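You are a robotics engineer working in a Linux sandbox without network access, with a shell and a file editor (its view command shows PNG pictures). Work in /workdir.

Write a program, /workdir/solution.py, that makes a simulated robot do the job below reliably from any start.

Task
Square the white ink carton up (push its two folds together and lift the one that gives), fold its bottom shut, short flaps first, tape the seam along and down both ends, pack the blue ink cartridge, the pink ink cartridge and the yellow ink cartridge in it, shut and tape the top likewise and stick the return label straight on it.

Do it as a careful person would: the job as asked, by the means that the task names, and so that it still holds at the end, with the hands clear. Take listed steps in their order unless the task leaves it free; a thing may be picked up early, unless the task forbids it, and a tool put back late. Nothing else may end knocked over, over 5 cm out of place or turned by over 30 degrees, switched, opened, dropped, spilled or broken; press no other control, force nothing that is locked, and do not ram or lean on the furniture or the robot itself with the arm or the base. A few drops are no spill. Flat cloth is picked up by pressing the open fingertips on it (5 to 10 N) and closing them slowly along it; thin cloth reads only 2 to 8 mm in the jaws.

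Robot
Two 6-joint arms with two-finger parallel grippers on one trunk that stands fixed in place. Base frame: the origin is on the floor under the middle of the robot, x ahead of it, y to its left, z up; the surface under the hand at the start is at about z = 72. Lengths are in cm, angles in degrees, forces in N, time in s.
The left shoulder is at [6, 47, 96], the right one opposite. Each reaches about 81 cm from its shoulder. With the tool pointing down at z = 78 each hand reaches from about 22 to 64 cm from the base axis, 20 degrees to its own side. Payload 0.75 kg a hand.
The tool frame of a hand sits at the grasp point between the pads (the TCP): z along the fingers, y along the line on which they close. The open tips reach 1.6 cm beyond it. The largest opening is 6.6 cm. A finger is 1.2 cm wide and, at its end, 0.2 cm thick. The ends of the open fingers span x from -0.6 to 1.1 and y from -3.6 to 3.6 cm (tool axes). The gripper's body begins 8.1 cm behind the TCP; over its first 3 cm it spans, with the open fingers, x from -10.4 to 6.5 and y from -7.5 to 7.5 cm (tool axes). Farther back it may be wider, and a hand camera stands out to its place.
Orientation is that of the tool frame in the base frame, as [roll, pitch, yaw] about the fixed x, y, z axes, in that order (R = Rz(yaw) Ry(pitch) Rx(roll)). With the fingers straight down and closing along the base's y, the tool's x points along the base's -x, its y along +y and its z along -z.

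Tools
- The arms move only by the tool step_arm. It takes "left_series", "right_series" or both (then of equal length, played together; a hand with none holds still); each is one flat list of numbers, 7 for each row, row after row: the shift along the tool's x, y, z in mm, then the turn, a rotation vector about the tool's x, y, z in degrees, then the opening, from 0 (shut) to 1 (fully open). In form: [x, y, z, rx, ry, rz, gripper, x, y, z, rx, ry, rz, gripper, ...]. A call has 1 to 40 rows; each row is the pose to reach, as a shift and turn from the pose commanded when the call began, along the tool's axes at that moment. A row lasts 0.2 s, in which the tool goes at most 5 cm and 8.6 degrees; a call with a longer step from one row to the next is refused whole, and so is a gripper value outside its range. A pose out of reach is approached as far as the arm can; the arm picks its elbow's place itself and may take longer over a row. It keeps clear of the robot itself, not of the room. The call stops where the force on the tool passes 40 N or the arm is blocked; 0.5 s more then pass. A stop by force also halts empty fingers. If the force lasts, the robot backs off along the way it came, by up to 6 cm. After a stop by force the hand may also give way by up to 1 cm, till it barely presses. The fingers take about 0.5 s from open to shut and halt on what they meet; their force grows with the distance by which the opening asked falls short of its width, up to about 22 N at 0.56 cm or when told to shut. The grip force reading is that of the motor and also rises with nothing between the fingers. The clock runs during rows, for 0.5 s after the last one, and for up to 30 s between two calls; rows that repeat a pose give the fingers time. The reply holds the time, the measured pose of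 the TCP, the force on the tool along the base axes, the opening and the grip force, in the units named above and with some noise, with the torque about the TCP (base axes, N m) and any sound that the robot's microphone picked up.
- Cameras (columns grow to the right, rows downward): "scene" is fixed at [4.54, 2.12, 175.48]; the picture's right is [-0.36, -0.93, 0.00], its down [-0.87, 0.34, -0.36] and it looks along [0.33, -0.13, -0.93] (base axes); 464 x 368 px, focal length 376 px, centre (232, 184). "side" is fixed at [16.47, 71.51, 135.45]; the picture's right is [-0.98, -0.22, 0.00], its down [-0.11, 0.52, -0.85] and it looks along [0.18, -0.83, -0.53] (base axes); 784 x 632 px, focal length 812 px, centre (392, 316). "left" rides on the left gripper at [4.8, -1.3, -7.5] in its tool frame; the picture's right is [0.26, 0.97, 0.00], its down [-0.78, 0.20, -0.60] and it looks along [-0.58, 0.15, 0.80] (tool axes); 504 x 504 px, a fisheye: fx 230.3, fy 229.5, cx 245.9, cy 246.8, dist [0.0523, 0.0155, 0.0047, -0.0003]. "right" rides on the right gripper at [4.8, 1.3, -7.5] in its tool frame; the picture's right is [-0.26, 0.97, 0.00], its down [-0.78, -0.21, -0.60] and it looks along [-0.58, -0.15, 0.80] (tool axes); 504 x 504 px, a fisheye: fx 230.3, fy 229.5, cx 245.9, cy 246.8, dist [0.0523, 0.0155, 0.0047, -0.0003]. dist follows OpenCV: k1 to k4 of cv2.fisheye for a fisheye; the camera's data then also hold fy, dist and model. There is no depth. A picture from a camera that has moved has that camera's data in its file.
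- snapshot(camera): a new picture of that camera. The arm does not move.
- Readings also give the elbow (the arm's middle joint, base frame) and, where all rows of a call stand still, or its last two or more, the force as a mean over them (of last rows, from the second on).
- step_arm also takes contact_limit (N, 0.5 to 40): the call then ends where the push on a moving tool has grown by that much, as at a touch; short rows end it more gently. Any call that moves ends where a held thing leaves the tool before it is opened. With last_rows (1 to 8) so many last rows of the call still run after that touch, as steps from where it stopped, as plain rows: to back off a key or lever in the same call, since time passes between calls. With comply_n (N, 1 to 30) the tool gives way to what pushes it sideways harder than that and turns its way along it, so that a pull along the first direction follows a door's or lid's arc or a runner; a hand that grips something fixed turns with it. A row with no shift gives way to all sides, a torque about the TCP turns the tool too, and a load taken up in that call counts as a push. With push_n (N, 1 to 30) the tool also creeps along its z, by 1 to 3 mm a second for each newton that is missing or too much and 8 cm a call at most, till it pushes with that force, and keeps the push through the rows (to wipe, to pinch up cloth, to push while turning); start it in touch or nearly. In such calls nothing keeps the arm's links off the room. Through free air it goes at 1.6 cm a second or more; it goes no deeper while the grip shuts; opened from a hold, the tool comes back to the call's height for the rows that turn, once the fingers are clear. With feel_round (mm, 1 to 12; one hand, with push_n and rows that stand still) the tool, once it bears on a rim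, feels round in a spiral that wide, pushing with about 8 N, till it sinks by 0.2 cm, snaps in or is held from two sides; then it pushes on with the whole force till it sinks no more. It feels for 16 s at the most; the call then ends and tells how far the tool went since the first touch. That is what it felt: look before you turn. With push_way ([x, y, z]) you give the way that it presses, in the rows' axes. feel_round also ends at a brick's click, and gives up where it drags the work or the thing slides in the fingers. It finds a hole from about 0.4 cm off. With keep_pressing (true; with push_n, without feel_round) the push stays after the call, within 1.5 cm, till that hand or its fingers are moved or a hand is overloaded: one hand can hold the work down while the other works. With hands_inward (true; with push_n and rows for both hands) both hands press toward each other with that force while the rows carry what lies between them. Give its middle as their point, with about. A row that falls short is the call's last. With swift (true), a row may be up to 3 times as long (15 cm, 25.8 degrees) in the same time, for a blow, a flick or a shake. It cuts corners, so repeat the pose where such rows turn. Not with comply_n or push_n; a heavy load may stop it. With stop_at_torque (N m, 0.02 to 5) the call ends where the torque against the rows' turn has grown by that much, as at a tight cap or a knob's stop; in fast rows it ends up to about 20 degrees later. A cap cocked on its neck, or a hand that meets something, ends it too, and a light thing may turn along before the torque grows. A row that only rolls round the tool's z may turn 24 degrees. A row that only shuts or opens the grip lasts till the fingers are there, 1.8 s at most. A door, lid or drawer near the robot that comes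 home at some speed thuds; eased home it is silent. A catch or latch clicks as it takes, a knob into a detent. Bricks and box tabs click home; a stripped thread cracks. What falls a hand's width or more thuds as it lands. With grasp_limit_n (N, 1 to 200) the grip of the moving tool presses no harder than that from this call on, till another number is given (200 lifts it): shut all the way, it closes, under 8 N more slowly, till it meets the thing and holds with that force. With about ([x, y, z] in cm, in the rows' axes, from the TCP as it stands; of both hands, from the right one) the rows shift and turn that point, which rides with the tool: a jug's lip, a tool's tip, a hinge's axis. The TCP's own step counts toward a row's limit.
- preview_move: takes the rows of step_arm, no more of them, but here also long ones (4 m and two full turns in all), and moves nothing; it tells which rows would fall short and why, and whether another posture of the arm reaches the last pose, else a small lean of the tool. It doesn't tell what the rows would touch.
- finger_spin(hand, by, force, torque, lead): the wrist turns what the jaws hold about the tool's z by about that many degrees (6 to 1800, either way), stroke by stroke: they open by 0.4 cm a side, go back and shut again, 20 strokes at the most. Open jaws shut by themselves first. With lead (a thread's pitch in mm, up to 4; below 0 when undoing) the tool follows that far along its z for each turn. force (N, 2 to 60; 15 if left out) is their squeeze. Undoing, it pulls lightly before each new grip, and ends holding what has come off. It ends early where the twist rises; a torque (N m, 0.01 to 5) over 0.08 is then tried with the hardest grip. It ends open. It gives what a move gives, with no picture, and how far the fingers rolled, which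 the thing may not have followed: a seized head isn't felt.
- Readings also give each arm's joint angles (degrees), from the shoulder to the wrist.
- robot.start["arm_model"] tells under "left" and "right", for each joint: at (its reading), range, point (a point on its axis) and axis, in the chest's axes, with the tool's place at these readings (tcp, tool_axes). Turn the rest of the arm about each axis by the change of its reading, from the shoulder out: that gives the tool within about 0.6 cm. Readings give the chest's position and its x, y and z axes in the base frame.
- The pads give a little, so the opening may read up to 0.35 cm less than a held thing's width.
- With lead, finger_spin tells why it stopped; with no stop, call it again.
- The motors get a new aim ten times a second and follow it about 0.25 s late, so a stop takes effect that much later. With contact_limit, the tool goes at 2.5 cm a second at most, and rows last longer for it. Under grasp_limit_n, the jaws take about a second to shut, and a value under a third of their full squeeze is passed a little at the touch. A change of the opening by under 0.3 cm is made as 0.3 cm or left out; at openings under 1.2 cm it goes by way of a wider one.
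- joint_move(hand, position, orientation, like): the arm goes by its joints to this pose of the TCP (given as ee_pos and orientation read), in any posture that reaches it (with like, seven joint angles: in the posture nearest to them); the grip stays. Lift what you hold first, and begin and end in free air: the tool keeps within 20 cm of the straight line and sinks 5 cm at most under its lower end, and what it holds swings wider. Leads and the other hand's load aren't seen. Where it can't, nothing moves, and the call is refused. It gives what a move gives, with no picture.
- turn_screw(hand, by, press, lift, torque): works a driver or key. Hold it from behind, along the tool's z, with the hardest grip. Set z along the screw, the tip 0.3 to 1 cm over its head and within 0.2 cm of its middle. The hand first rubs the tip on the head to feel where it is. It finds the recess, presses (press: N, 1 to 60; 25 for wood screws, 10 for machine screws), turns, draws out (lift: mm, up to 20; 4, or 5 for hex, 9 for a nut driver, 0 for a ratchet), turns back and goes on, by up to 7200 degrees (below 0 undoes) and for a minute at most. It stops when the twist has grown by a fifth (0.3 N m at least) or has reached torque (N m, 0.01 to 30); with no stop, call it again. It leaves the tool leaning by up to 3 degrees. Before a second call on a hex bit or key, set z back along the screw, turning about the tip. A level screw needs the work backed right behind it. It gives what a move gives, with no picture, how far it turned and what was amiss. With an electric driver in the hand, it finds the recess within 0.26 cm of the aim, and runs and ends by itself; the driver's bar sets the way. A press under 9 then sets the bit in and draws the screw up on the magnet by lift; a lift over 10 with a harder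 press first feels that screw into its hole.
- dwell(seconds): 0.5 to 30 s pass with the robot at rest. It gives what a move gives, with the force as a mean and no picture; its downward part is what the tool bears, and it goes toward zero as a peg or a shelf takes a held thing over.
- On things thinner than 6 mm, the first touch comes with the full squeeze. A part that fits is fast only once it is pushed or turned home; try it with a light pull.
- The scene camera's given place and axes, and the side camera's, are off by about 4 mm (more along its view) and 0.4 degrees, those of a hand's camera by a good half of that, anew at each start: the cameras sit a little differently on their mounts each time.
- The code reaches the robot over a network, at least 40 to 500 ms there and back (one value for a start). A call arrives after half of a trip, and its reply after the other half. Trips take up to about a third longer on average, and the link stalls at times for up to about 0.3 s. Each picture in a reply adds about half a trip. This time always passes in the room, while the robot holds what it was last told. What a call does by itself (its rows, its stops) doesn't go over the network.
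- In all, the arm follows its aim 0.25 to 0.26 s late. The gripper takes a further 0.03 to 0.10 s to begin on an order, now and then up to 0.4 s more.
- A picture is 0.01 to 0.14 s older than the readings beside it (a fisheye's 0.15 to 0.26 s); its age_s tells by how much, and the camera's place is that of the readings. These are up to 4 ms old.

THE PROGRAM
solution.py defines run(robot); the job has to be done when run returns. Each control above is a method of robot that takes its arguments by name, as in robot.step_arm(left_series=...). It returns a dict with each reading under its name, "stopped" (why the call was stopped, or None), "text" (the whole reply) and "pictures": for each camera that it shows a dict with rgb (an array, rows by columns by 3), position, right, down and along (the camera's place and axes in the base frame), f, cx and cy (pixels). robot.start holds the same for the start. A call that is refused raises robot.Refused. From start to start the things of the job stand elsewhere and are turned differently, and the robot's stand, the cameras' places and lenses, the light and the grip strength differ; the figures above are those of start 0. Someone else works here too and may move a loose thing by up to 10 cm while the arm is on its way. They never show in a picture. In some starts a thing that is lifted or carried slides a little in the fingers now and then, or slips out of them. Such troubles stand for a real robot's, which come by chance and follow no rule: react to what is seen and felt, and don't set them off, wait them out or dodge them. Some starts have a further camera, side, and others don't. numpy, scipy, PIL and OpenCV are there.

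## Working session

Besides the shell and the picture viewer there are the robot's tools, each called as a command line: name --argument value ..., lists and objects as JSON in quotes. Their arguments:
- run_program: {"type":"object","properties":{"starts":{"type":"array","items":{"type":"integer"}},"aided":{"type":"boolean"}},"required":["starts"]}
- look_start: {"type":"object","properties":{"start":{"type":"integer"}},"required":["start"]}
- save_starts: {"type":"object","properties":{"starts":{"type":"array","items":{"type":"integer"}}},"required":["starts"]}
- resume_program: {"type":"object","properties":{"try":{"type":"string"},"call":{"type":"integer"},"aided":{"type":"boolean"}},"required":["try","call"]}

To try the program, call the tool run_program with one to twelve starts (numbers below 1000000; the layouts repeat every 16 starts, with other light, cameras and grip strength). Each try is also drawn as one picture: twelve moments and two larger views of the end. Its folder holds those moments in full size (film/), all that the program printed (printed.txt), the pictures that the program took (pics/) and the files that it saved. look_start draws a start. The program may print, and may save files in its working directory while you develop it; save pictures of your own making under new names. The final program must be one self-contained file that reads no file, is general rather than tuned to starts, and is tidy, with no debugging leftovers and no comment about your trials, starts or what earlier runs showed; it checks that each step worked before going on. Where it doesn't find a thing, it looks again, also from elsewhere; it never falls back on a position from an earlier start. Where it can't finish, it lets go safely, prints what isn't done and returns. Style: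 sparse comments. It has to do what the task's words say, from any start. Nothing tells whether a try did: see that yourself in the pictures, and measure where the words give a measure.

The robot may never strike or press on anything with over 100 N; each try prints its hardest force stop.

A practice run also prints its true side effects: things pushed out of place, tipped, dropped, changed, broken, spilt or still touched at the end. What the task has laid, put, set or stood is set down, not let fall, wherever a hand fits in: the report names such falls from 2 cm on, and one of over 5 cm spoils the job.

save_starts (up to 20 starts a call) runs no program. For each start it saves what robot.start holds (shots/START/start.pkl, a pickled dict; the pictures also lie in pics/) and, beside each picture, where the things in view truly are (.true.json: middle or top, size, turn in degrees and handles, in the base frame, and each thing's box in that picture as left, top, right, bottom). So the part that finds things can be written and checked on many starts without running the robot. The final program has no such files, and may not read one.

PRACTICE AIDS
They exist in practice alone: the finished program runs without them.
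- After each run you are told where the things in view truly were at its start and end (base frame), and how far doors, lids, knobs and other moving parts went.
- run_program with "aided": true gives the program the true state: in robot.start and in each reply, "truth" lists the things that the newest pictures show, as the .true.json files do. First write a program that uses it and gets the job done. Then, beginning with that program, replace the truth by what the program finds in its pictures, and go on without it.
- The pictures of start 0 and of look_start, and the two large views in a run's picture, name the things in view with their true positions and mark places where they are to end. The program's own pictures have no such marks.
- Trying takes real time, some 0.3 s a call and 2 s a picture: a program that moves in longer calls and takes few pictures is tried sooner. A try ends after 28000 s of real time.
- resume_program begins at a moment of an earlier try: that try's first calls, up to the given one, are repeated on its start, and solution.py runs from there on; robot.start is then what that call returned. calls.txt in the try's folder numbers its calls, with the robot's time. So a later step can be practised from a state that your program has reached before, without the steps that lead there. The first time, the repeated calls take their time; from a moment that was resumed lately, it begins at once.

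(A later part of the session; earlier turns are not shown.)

```bash
cd /workdir; cat dev/lib.py dev/rig.py
```

```text
import collections
import itertools
import math
import re

import cv2
import numpy as np
from scipy.optimize import least_squares
from scipy.spatial.transform import Rotation

HANDS = ('left', 'right')
X, Y, Z = np.eye(3)
TABLE = 72.
TIP = np.array([0.35, 0, 1.6])


def unit(v):
    v = np.asarray(v, float)
    return v / np.linalg.norm(v)


def from_rotvec(v):
    return cv2.Rodrigues(np.radians(np.asarray(v, float)))[0]


def rot(axis, degrees):
    return from_rotvec(unit(axis) * degrees)


def rotvec(R):
    return Rotation.from_matrix(R).as_rotvec(degrees=True)


def pose(p=(0, 0, 0), R=np.eye(3)):
    T = np.eye(4)
    T[:3, :3], T[:3, 3] = R, p
    return T


def nudge(x):
    return pose(x[:3], from_rotvec(x[3:6]))


def inverse(T):
    return pose(-T[:3, :3].T @ T[:3, 3], T[:3, :3].T)


def apply(T, points):
    return np.asarray(points, float) @ T[:3, :3].T + T[:3, 3]


def shifted(T, d):
    return pose(T[:3, 3] + d, T[:3, :3])


def aim(z, x):
    """Tool axes with the fingers along z and the tool's x as near to x as can be."""
    z = unit(z)
    x = unit(np.asarray(x, float) - z * np.dot(x, z))
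    return np.column_stack([x, np.cross(z, x), z])


def blend(A, B, s):
    turn = rotvec(A[:3, :3].T @ B[:3, :3])
    return pose(A[:3, 3] + s * (B[:3, 3] - A[:3, 3]), A[:3, :3] @ from_rotvec(s * turn))


def gap(A, B):
    alike = ((A[:3, :3] * B[:3, :3]).sum() - 1) / 2
    return np.linalg.norm(A[:3, 3] - B[:3, 3]), math.degrees(math.acos(min(1, max(-1, alike))))


def sin(degrees):
    return math.sin(math.radians(degrees))


def cos(degrees):
    return math.cos(math.radians(degrees))


def heading(v):
    return math.degrees(math.atan2(v[1], v[0]))


def placed(x, y, z, yaw):
    return pose([x, y, z], rot(Z, yaw))


def wrap(degrees, period=360):
    return (degrees + period / 2) % period - period / 2


UPPER, FORE, HAND, CRANK = 30.59, 30.0, 19.97, 11.23
LIMITS = np.array([[-175, 175], [-104, 70], [2, 178], [-175, 175], [-105, 126], [-175, 175]], float)
TOOL_AT_ZERO = np.array([[0, 0, 1], [0, 1, 0], [-1, 0, 0]], float)
SHOULDER = {'left': np.array([6., 47, 96]), 'right': np.array([6., -47, 96])}
MIRROR = {'left': np.array([-1, 1, 1, -1, 1, -1]), 'right': np.ones(6)}


def chain(hand, q):
    """The tool's pose, and each joint's point and axis."""
    R0 = rot(Z, q[0])
    s = SHOULDER[hand]
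    elbow = s + R0 @ rot(Y, q[1] + CRANK) @ Z * UPPER
    R2 = R0 @ rot(Y, q[1] + q[2] - 90)
    wrist = elbow + R2 @ X * FORE
    R3 = R2 @ rot(X, q[3])
    R5 = R3 @ rot(Y, q[4]) @ rot(X, q[5])
    points = np.array([s, s, elbow, wrist, wrist, wrist])
    axes = np.array([Z, R0 @ Y, R0 @ Y, R2 @ X, R3 @ Y, R5 @ X])
    return pose(wrist + R5 @ X * HAND, R5 @ TOOL_AT_ZERO), points, axes


def postures(hand, T):
    """Joint angles for poses, with the wrist bent either way, and the reach to spare in cm."""
    w = T[..., :3, 3] - HAND * T[..., :3, 2] - SHOULDER[hand]
    waist, d = np.arctan2(w[..., 1], w[..., 0]), np.linalg.norm(w, axis=-1)
    rise, spare = np.arcsin(w[..., 2] / d), UPPER + FORE - d
    corner = lambda a, b: np.arccos(np.clip((a * a + d * d - b * b) / (2 * a * d), -1, 1))
    shoulder = math.pi / 2 - rise - corner(UPPER, FORE) - math.radians(CRANK)
    slope = corner(FORE, UPPER) - rise
    fore = Rotation.from_euler('ZY', np.column_stack([waist.ravel(), slope.ravel()])).as_matrix()
    M = fore.reshape(*d.shape, 3, 3).swapaxes(-1, -2) @ T[..., :3, :3] @ TOOL_AT_ZERO.T
    q = np.degrees(np.stack([waist, shoulder, slope + math.pi / 2 - shoulder, np.arctan2(M[..., 1, 0], -M[..., 2, 0]),
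                             np.arccos(np.clip(M[..., 0, 0], -1, 1)), np.arctan2(M[..., 0, 1], M[..., 0, 2])], -1))
    return np.stack([q, wrap(q * [1, 1, 1, 1, -1, 1] + [0, 0, 0, 180, 0, 180])]), spare


def solve_joints(hand, T, near):
    return min(near + wrap(postures(hand, T)[0] - near), key=lambda q: np.abs(q - near).sum())


class Camera:
    def __init__(self, picture):
        self.rgb = picture.get('rgb')
        axes = np.column_stack([picture['right'], picture['down'], picture['along']])
        self.T = pose(picture['position'], Rotation.from_matrix(axes).as_matrix())
        self.focal = np.array([picture['f'], picture.get('fy', picture['f'])])
        self.centre = np.array([picture['cx'], picture['cy']])
        self.dist = np.array(picture['dist']) if picture.get('model') == 'fisheye' else None

    def bent(self, angle):
        return angle * (1 + sum(k * angle**(2 * i + 2) for i, k in enumerate(self.dist)))

    def project(self, points):
        p = apply(inverse(self.T), points)
        if self.dist is None:
            return p[..., :2] / p[..., 2:] * self.focal + self.centre
        r = np.maximum(np.linalg.norm(p[..., :2], axis=-1, keepdims=True), 1e-9)
        return p[..., :2] / r * self.bent(np.arctan2(r, p[..., 2:])) * self.focal + self.centre

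    def rays(self, pixels):
        u = (np.asarray(pixels, float) - self.centre) / self.focal
        r = np.maximum(np.linalg.norm(u, axis=-1, keepdims=True), 1e-9)
        if self.dist is None:
            angle = np.arctan(r)
        else:
            table = np.linspace(0, 1.7, 400)
            angle = np.interp(r, self.bent(table), table)
        return np.concatenate([u / r * np.sin(angle), np.cos(angle)], -1) @ self.T[:3, :3].T

    def on_plane(self, pixels, point, normal=Z):
        d = self.rays(pixels)
        o = self.T[:3, 3]
        return o + d * (np.dot(np.asarray(point) - o, normal) / (d @ normal))[..., None]

    def sample(self, points, image=None):
        uv = self.project(points).astype(np.float32)
        return cv2.remap(self.rgb if image is None else image, uv[..., 0], uv[..., 1], cv2.INTER_LINEAR)


NOTHING = np.zeros((0, 3))
SOFTNESS = np.array([0.33, 0.29, 0.16, 0.8, 0.5, 3])


def toward(azimuth, tilt, roll=0):
    """Fingers leaning from straight down toward an azimuth; at roll 0 the housing is on top."""
    return rot(Z, azimuth) @ rot(Y, -tilt) @ np.diag([-1., 1, -1]) @ rot(Z, roll)


def tip_pose(p, R, point=TIP):
    return pose(np.asarray(p, float) - R @ point, R)


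def strain(hand, paths, near):
    """How badly an arm follows each of some paths of poses, and the joint angles to begin with."""
    Q, spare = postures(hand, paths)
    cost = (overrun(Q, 8) + 0.1 * overrun(Q, 30)).sum(-1).max(-1) / 3 + np.maximum(0, 25 - np.abs(Q[..., 4])).max(-1) / 15
    cost += (3 * np.maximum(0, 1.5 - spare) + 0.1 * np.maximum(0, 5 - spare)).max(-1)
    cost += 20 * (np.abs(np.diff(Q, axis=-2)) > 150).any((-1, -2)) + np.abs(Q[..., 0, :] - near).sum(-1) / 1000
    side = cost.argmin(0)
    return cost.min(0), np.where(side[..., None], Q[1, ..., 0, :], Q[0, ..., 0, :])


def best_joints(hand, path, near):
    """Joint angles for the first of some poses, in the posture that serves them all."""
    path = path if isinstance(path, list) else [path]
    return strain(hand, np.array([blend(A, B, s) for A, B in zip(path, path[1:]) for s in (0, 0.25, 0.5, 0.75)] + path[-1:]), near)[1]


def choose(rig, options, make, boxes, opening=0, spared=4, dislike=None, margin=1.5, cargo=None):
    """The option whose paths of poses suit the arms best and leave the hands most room, and what it costs."""
    options = list(options)
    made = [make(*option) for option in options]
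    paths = {hand: np.array([path[hand] for path in made]) for hand in made[0]}
    cost = sum(strain(hand, P, rig.arms[hand].aim)[0] for hand, P in paths.items())
    cost = cost + [dislike(*option) if dislike else 0 for option in options]
    skin = hull(opening, spared) if cargo is None else np.vstack([hull(opening, spared), cargo])
    best, least = 0, math.inf
    for batch in np.array_split(np.argsort(cost), math.ceil(len(cost) / 30)):
        if cost[batch[0]] >= least:
            break
        total = cost[batch]
        for P in paths.values():
            points = skin @ P[batch, :, :3, :3].swapaxes(-1, -2) + P[batch, :, None, :3, 3]
            room = np.array([clearance(points, box).min(-1) for box in boxes])
            total = total + np.maximum(0, margin - room).max(0) + 3 * np.maximum(0, 0.4 - room).sum(0)
        if total.min() < least:
            best, least = batch[total.argmin()], total.min()
    explain(rig, make, options[best], least, made[best], boxes, skin)  #D
    return options[best], least


def overrun(q, margin=0):
    return np.maximum(0, np.maximum(LIMITS[:, 0] + margin - q, q - LIMITS[:, 1] + margin))


class Arm:
    def __init__(self, hand):
        self.hand = hand
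        self.offset, self.bias = np.zeros(6), np.zeros(6)
        self.mount = np.eye(4)
        self.grip = 1.
        self.point, self.push = TIP, np.zeros(3)
        self.load_at, self.load = TIP, 0.
        self.cargo = NOTHING

    def read(self, reply):
        get = lambda key: reply[f'{self.hand}_{key}']
        self.reading = pose(get('ee_pos'), Rotation.from_euler('xyz', get('orientation'), degrees=True).as_matrix())
        self.angles = np.delete(get('joint angles'), 2) * MIRROR[self.hand]
        self.opening, self.force = get('opening'), np.array(get('force'))

    def restart(self):
        self.sent, self.aim, self.push = self.reading.copy(), self.q, np.zeros(3)

    @property
    def q(self):
        return self.angles + self.offset

    @property
    def at(self):
        return chain(self.hand, self.q)[0] @ inverse(chain(self.hand, self.angles)[0]) @ self.reading

    @property
    def goal(self):
        return chain(self.hand, self.aim)[0]

    @property
    def tip(self):
        return apply(self.at, TIP)

    @property
    def lag(self):
        return apply(self.goal, TIP) - self.tip

    def boxes(self):
        tool, points, _ = chain(self.hand, self.q)
        links = [span([-4, -4, -3], [4, 4, 33], pose(a, aim(b - a, Y))) for a, b in zip(points[1:3], points[2:4])]
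        return hand_boxes(tool) + links

    def command(self, q, sense, push):
        """The pose to ask for, so that the joints get to q against friction, droop, load and push."""
        T, points, axes = chain(self.hand, q)
        moments = np.cross(apply(T, self.point) - points, push) + np.cross(apply(T, self.load_at) - points, self.load * Z)
        give = SOFTNESS * (moments * axes).sum(1) / 100
        lever = np.linalg.norm((apply(T, [0, 0, -8]) - SHOULDER[self.hand])[:2]) / 30
        friction = np.array([0.15, 0.15 + 0.55 * lever, 0.39, 0.18, 0.25, 0.18])
        droop = np.array([-0.1, 0.85 - 0.8 * lever, -0.1, 0, 0, 0])
        return chain(self.hand, q - self.offset + self.bias + droop + give + sense * friction)[0]


class Rig:
    def __init__(self, robot):
        self.robot = robot
        self.arms = {hand: Arm(hand) for hand in HANDS}
        self.left, self.right = self.arms.values()
        self.scene_fix = np.eye(4)
        self.things, self.held, self.doubted, self.home = {}, None, None, None
        self.sounds, self.count = [], collections.Counter()
        self.read(robot.start)
        for arm in self.arms.values():
            arm.restart()

    def read(self, reply):
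        self.reply = reply
        self.sounds += re.findall(r'heard:(.*)', reply['text'])
        for arm in self.arms.values():
            arm.read(reply)
        return reply

    def plan(self, goals, speed, turn):
        """Joint rows through lists of goals: poses are reached in a line, joint angles by the joints."""
        rows = [{hand: self.arms[hand].aim for hand in goals}]
        for k in range(max(map(len, goals.values()))):
            first = rows[-1]
            ends = {hand: path[min(k, len(path) - 1)] for hand, path in goals.items()}
            starts = {hand: chain(hand, q)[0] for hand, q in first.items()}
            done, stride = 0., 1.
            while done < 1 - 1e-9:
                stride = min(stride * 1.5, 1 - done)
                for _ in range(12):
                    row, load = {}, 0
                    for hand, end in ends.items():
                        last, s = rows[-1][hand], done + stride
                        if end.ndim == 1:
                            row[hand] = first[hand] + s * (end - first[hand])
                        else:
                            row[hand] = solve_joints(hand, blend(starts[hand], end, s), last)
                        shift, angle = gap(chain(hand, last)[0], chain(hand, row[hand])[0])
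                        load = max(load, shift / speed, angle / turn, np.abs(row[hand] - last).max() / 13)
                    if load <= 1:
                        break
                    stride *= max(0.3, 0.97 / load)
                done += stride
                rows.append(row)
        return rows

    def go(self, speed=2.5, turn=6., hold=2, grip=None, ease=False, push=None, options=None, **goals):
        """Moves one hand or both; tells whether all of the way was gone. With ease the jaws move in step with it."""
        rows = self.plan({hand: g if isinstance(g, list) else [g] for hand, g in goals.items()}, speed, turn)
        arms, moving = [self.arms[hand] for hand in goals], len(rows) - 1
        changes = [(push or {}).get(arm.hand, arm.push) - arm.push for arm in arms]
        ramp = max(1, math.ceil(np.linalg.norm(changes, axis=1).max() / 4))
        rows += [rows[-1]] * (max(0, ramp - moving) + max(1, 2 * hold))
        senses, steps = np.zeros((len(arms), 6)), []
        for k, (last, row) in enumerate(zip(rows, rows[1:]), 1):
            senses = np.clip(senses + [(row[hand] - last[hand]) / 0.12 for hand in goals], -1, 1) * (k < len(rows) - 1)
            steps.append([])
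            for arm, sense, change in zip(arms, senses, changes):
                force = arm.push + change * min(1, k / ramp)
                opening = np.interp(k if ease else moving, [0, moving], [arm.grip, (grip or {}).get(arm.hand, arm.grip)])
                steps[-1].append((arm.command(row[arm.hand], sense, force), row[arm.hand], force, opening))
        return self.play(arms, steps, options or {})

    def play(self, arms, steps, options):
        """Sends steps of pose, joints, push and opening; goes on after stops that only tell of jaws losing touch."""
        for _ in range(12):
            rows, last = [], [arm.sent for arm in arms]
            for step in steps:
                parts = 1 + int(np.max([np.divide(gap(T, end[0]), [4.8, 8.4]) for T, end in zip(last, step)]))
                rows += [[(blend(T, end[0], (i + 1) / parts), *end[1:]) for T, end in zip(last, step)] for i in range(parts)]
                last = [end[0] for end in step]
            series = {}
            for arm, column in zip(arms, zip(*rows[:40])):
                moves = [(inverse(arm.sent) @ T, opening) for T, _, _, opening in column]
                series[arm.hand + '_series'] = [round(float(v), 4) for D, opening in moves for v in (*D[:3, 3] * 10, *rotvec(D[:3, :3]), opening)]
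            reply = self.read(self.robot.step_arm(**series, **options))
            short = re.search(r'out of reach.*?row (\d+)', reply['text'])
            slipped = re.search(r'stopped in row (\d+).*held thing left', reply['text'])
            done = int((slipped or short)[1]) if slipped or short else min(40, len(rows))
            for arm, reached in zip(arms, rows[done - 1]):
                arm.sent, arm.aim, arm.push, arm.grip = reached
                if reply['stopped']:
                    arm.restart()
                elif np.abs(arm.q - arm.aim).max() > 25:
                    arm.aim = solve_joints(arm.hand, arm.goal, arm.q)
            if short or reply['stopped'] and not slipped:
                return False
            steps = rows[max(0, done - 2):] if slipped or reply['stopped'] else rows[done:]
            if not steps:
                return True
        return False

    def swing(self, grip=None, speed=3.5, **goals):
        """Goes by the joints, round what is in the way, to joint angles, a pose or the first of some poses."""
        ends = {hand: g if np.shape(g) == (6,) else best_joints(hand, g, self.arms[hand].aim) for hand, g in goals.items()}
        paths = {}
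        for hand, end in ends.items():
            other = self.arms[HANDS[hand == 'left']]
            boxes = self.room()
            for q in (other.aim, ends.get(other.hand, other.aim)):
                boxes += hand_boxes(chain(other.hand, q)[0])
            paths[hand] = route(self.arms[hand], end, boxes)
        if max(map(len, paths.values())) == 1:
            return self.go(grip=grip, speed=speed, turn=7.5, **paths)
        return self.go(grip=grip, speed=speed, turn=7.5, **{hand: path if len(path) > 1 else list(np.linspace(self.arms[hand].aim, path[0], 4)[1:])
                                                            for hand, path in paths.items()})

    def boxes(self, *but):
        return [thing.box() for name, thing in self.things.items() if name not in (*but, self.held)]

    def room(self, *but):
        return FURNITURE + self.boxes(*but)

    def wait(self, seconds):
        self.read(self.robot.dwell(seconds=seconds))

    def heard(self, sound):
        """How often a sound was heard since last asked."""
        count = sum(len(re.findall(r'\b' + sound, line)) for line in self.sounds)
        self.sounds = [line.replace(sound, '') for line in self.sounds]
        return count

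    def jaws(self, wait=3, options=None, **openings):
        return self.go(hold=wait, grip=openings, options=options, **{hand: self.arms[hand].aim for hand in openings})

    def learn(self, *hands):
        """In free air: takes what the joints still lack as their bias."""
        for hand in hands:
            arm = self.arms[hand]
            lack = arm.aim - arm.q
            arm.bias += lack
            arm.aim = arm.q.copy()

    def picture(self, camera):
        return self.placed(camera, self.robot.snapshot(camera=camera)['pictures'][camera])

    def placed(self, name, picture):
        camera = Camera(picture)
        camera.name = name
        if name in HANDS:
            arm = self.arms[name]
            camera.angles = arm.angles
            camera.in_hand = inverse(chain(name, arm.angles)[0]) @ camera.T
            camera.T = chain(name, arm.q)[0] @ arm.mount @ camera.in_hand
        else:
            camera.T = camera.T @ self.scene_fix
        return camera


def hull(opening, spared=0):
    """Points on the surface of a hand, in its tool frame, save for so many cm of the fingertips."""
    points = [[0.35 + edge * (0.55 + 0.32 * back), side * (3.3 * opening + 0.2 + 0.38 * back), 1.6 - back]
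              for back in np.arange(spared, 7.5, 1.2) for edge in (-1, 0, 1) for side in (-1, 1)]
    return np.vstack([points, *[box_points(box, 2.2) for box in HAND_PARTS]])


def clearance(points, box):
    frame, half = box
    outside = np.abs(apply(inverse(frame), points)) - half
    return (np.linalg.norm(np.maximum(outside, 0), axis=-1) + np.minimum(outside.max(-1), 0)).min(-1)


def span(low, high, frame=np.eye(4)):
    low, high = np.asarray(low, float), np.asarray(high, float)
    return frame @ pose((low + high) / 2), (high - low) / 2


def box_points(box, step=4):
    frame, half = box
    grid = np.meshgrid(*[np.linspace(-h, h, 1 + math.ceil(2 * h / step)) for h in half])
    points = np.stack(grid, -1).reshape(-1, 3)
    return apply(frame, points[(np.abs(points) > half - 1e-6).any(1)])


FURNITURE = [span([-35, -70, 76.5], [15, 70, 83.5]), span([0, -150, 0], [150, 150, TABLE]), span([-35, -36, 83.5], [14.5, 36, 97])]
HAND_PARTS = [span([-2.7, -7.6, -10.2], [2, 7.6, -7.4]), span([-11, -2.2, -13.5], [-4, 2.2, -9]), span([4.3, -2.2, -10], [6.5, 2.2, -7]),
              span([-2, -2, -22], [2, 2, -12])]
HAND_BOXES = [span([-2, -4, -7], [2.5, 4, 1.6]), span([-11, -7.5, -14], [6.5, 7.5, -7]), span([-3, -3, -25], [3, 3, -14])]


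def hand_boxes(T):
    return [(T @ frame, half) for frame, half in HAND_BOXES]


def bodies(hand, Q, points):
    """Where points of a hand, and its forearm, are at many sets of joint angles."""
    Q = np.atleast_2d(Q)
    turned = lambda axes, *angles: Rotation.from_euler(axes, np.column_stack(angles), degrees=True).as_matrix()
    elbow = SHOULDER[hand] + turned('ZY', Q[:, 0], Q[:, 1] + CRANK)[..., 2] * UPPER
    fore = turned('ZY', Q[:, 0], Q[:, 1] + Q[:, 2] - 90)
    tool = fore @ turned('XYX', *Q[:, 3:].T) @ TOOL_AT_ZERO
    tcp = elbow + fore[..., 0] * FORE + tool[..., 2] * HAND
    sleeve = np.array([[x, y, z] for x in (12, 18, 24, 30) for y in (-2.5, 2.5) for z in (-2.5, 2.5)])
    return np.concatenate([points @ tool.transpose(0, 2, 1) + tcp[:, None], sleeve @ fore.transpose(0, 2, 1) + elbow[:, None]], 1)


def route(arm, end, boxes, margin=2.5):
    """Joint angles by way of which an arm gets to others with the most room."""
    start, points = arm.aim, np.vstack([hull(arm.grip)[::2], arm.cargo])
    room = lambda P: np.array([clearance(P, box) for box in boxes])
    rims = bodies(arm.hand, [start, end], points)
    at_rims = room(rims)

    def lack(path):
        Q = np.vstack([np.linspace(a, b, 2 + int(np.abs(b - a).max() / 5)) for a, b in zip([start, *path], path)])
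        P = bodies(arm.hand, Q, points)
        away = np.linalg.norm(P[:, None] - rims, axis=-1).max(-1)
        needed = np.minimum(margin, (at_rims[:, None] - 0.3 + 0.1 * away).min(-1))
        return (needed - room(P)).max()

    random = np.random.default_rng(0)
    best, least = [end], lack([end])
    for reach in (8, 16, 28, 45):
        vias = start + (end - start) * random.uniform([0, 0.5], [0.5, 1], (50, 2))[..., None]
        vias += reach * (random.normal(size=(50, 2, 6)) * [0.5, 0.4, 0.5, 0.3, 0.6, 0.3] + [0, -0.8, 0, 0, 0, 0])
        paths = [[*np.clip(via, LIMITS[:, 0] + 8, LIMITS[:, 1] - 8), end] for via in vias]
        for path in sorted(paths, key=lambda path: np.abs(np.diff([start, *path], axis=0)).max(1).sum()):
            if least <= 0:
                return best
            if (found := lack(path)) < least:
                best, least = path, found
    print('  !! no route', arm.hand, least)  #D
    return best
```

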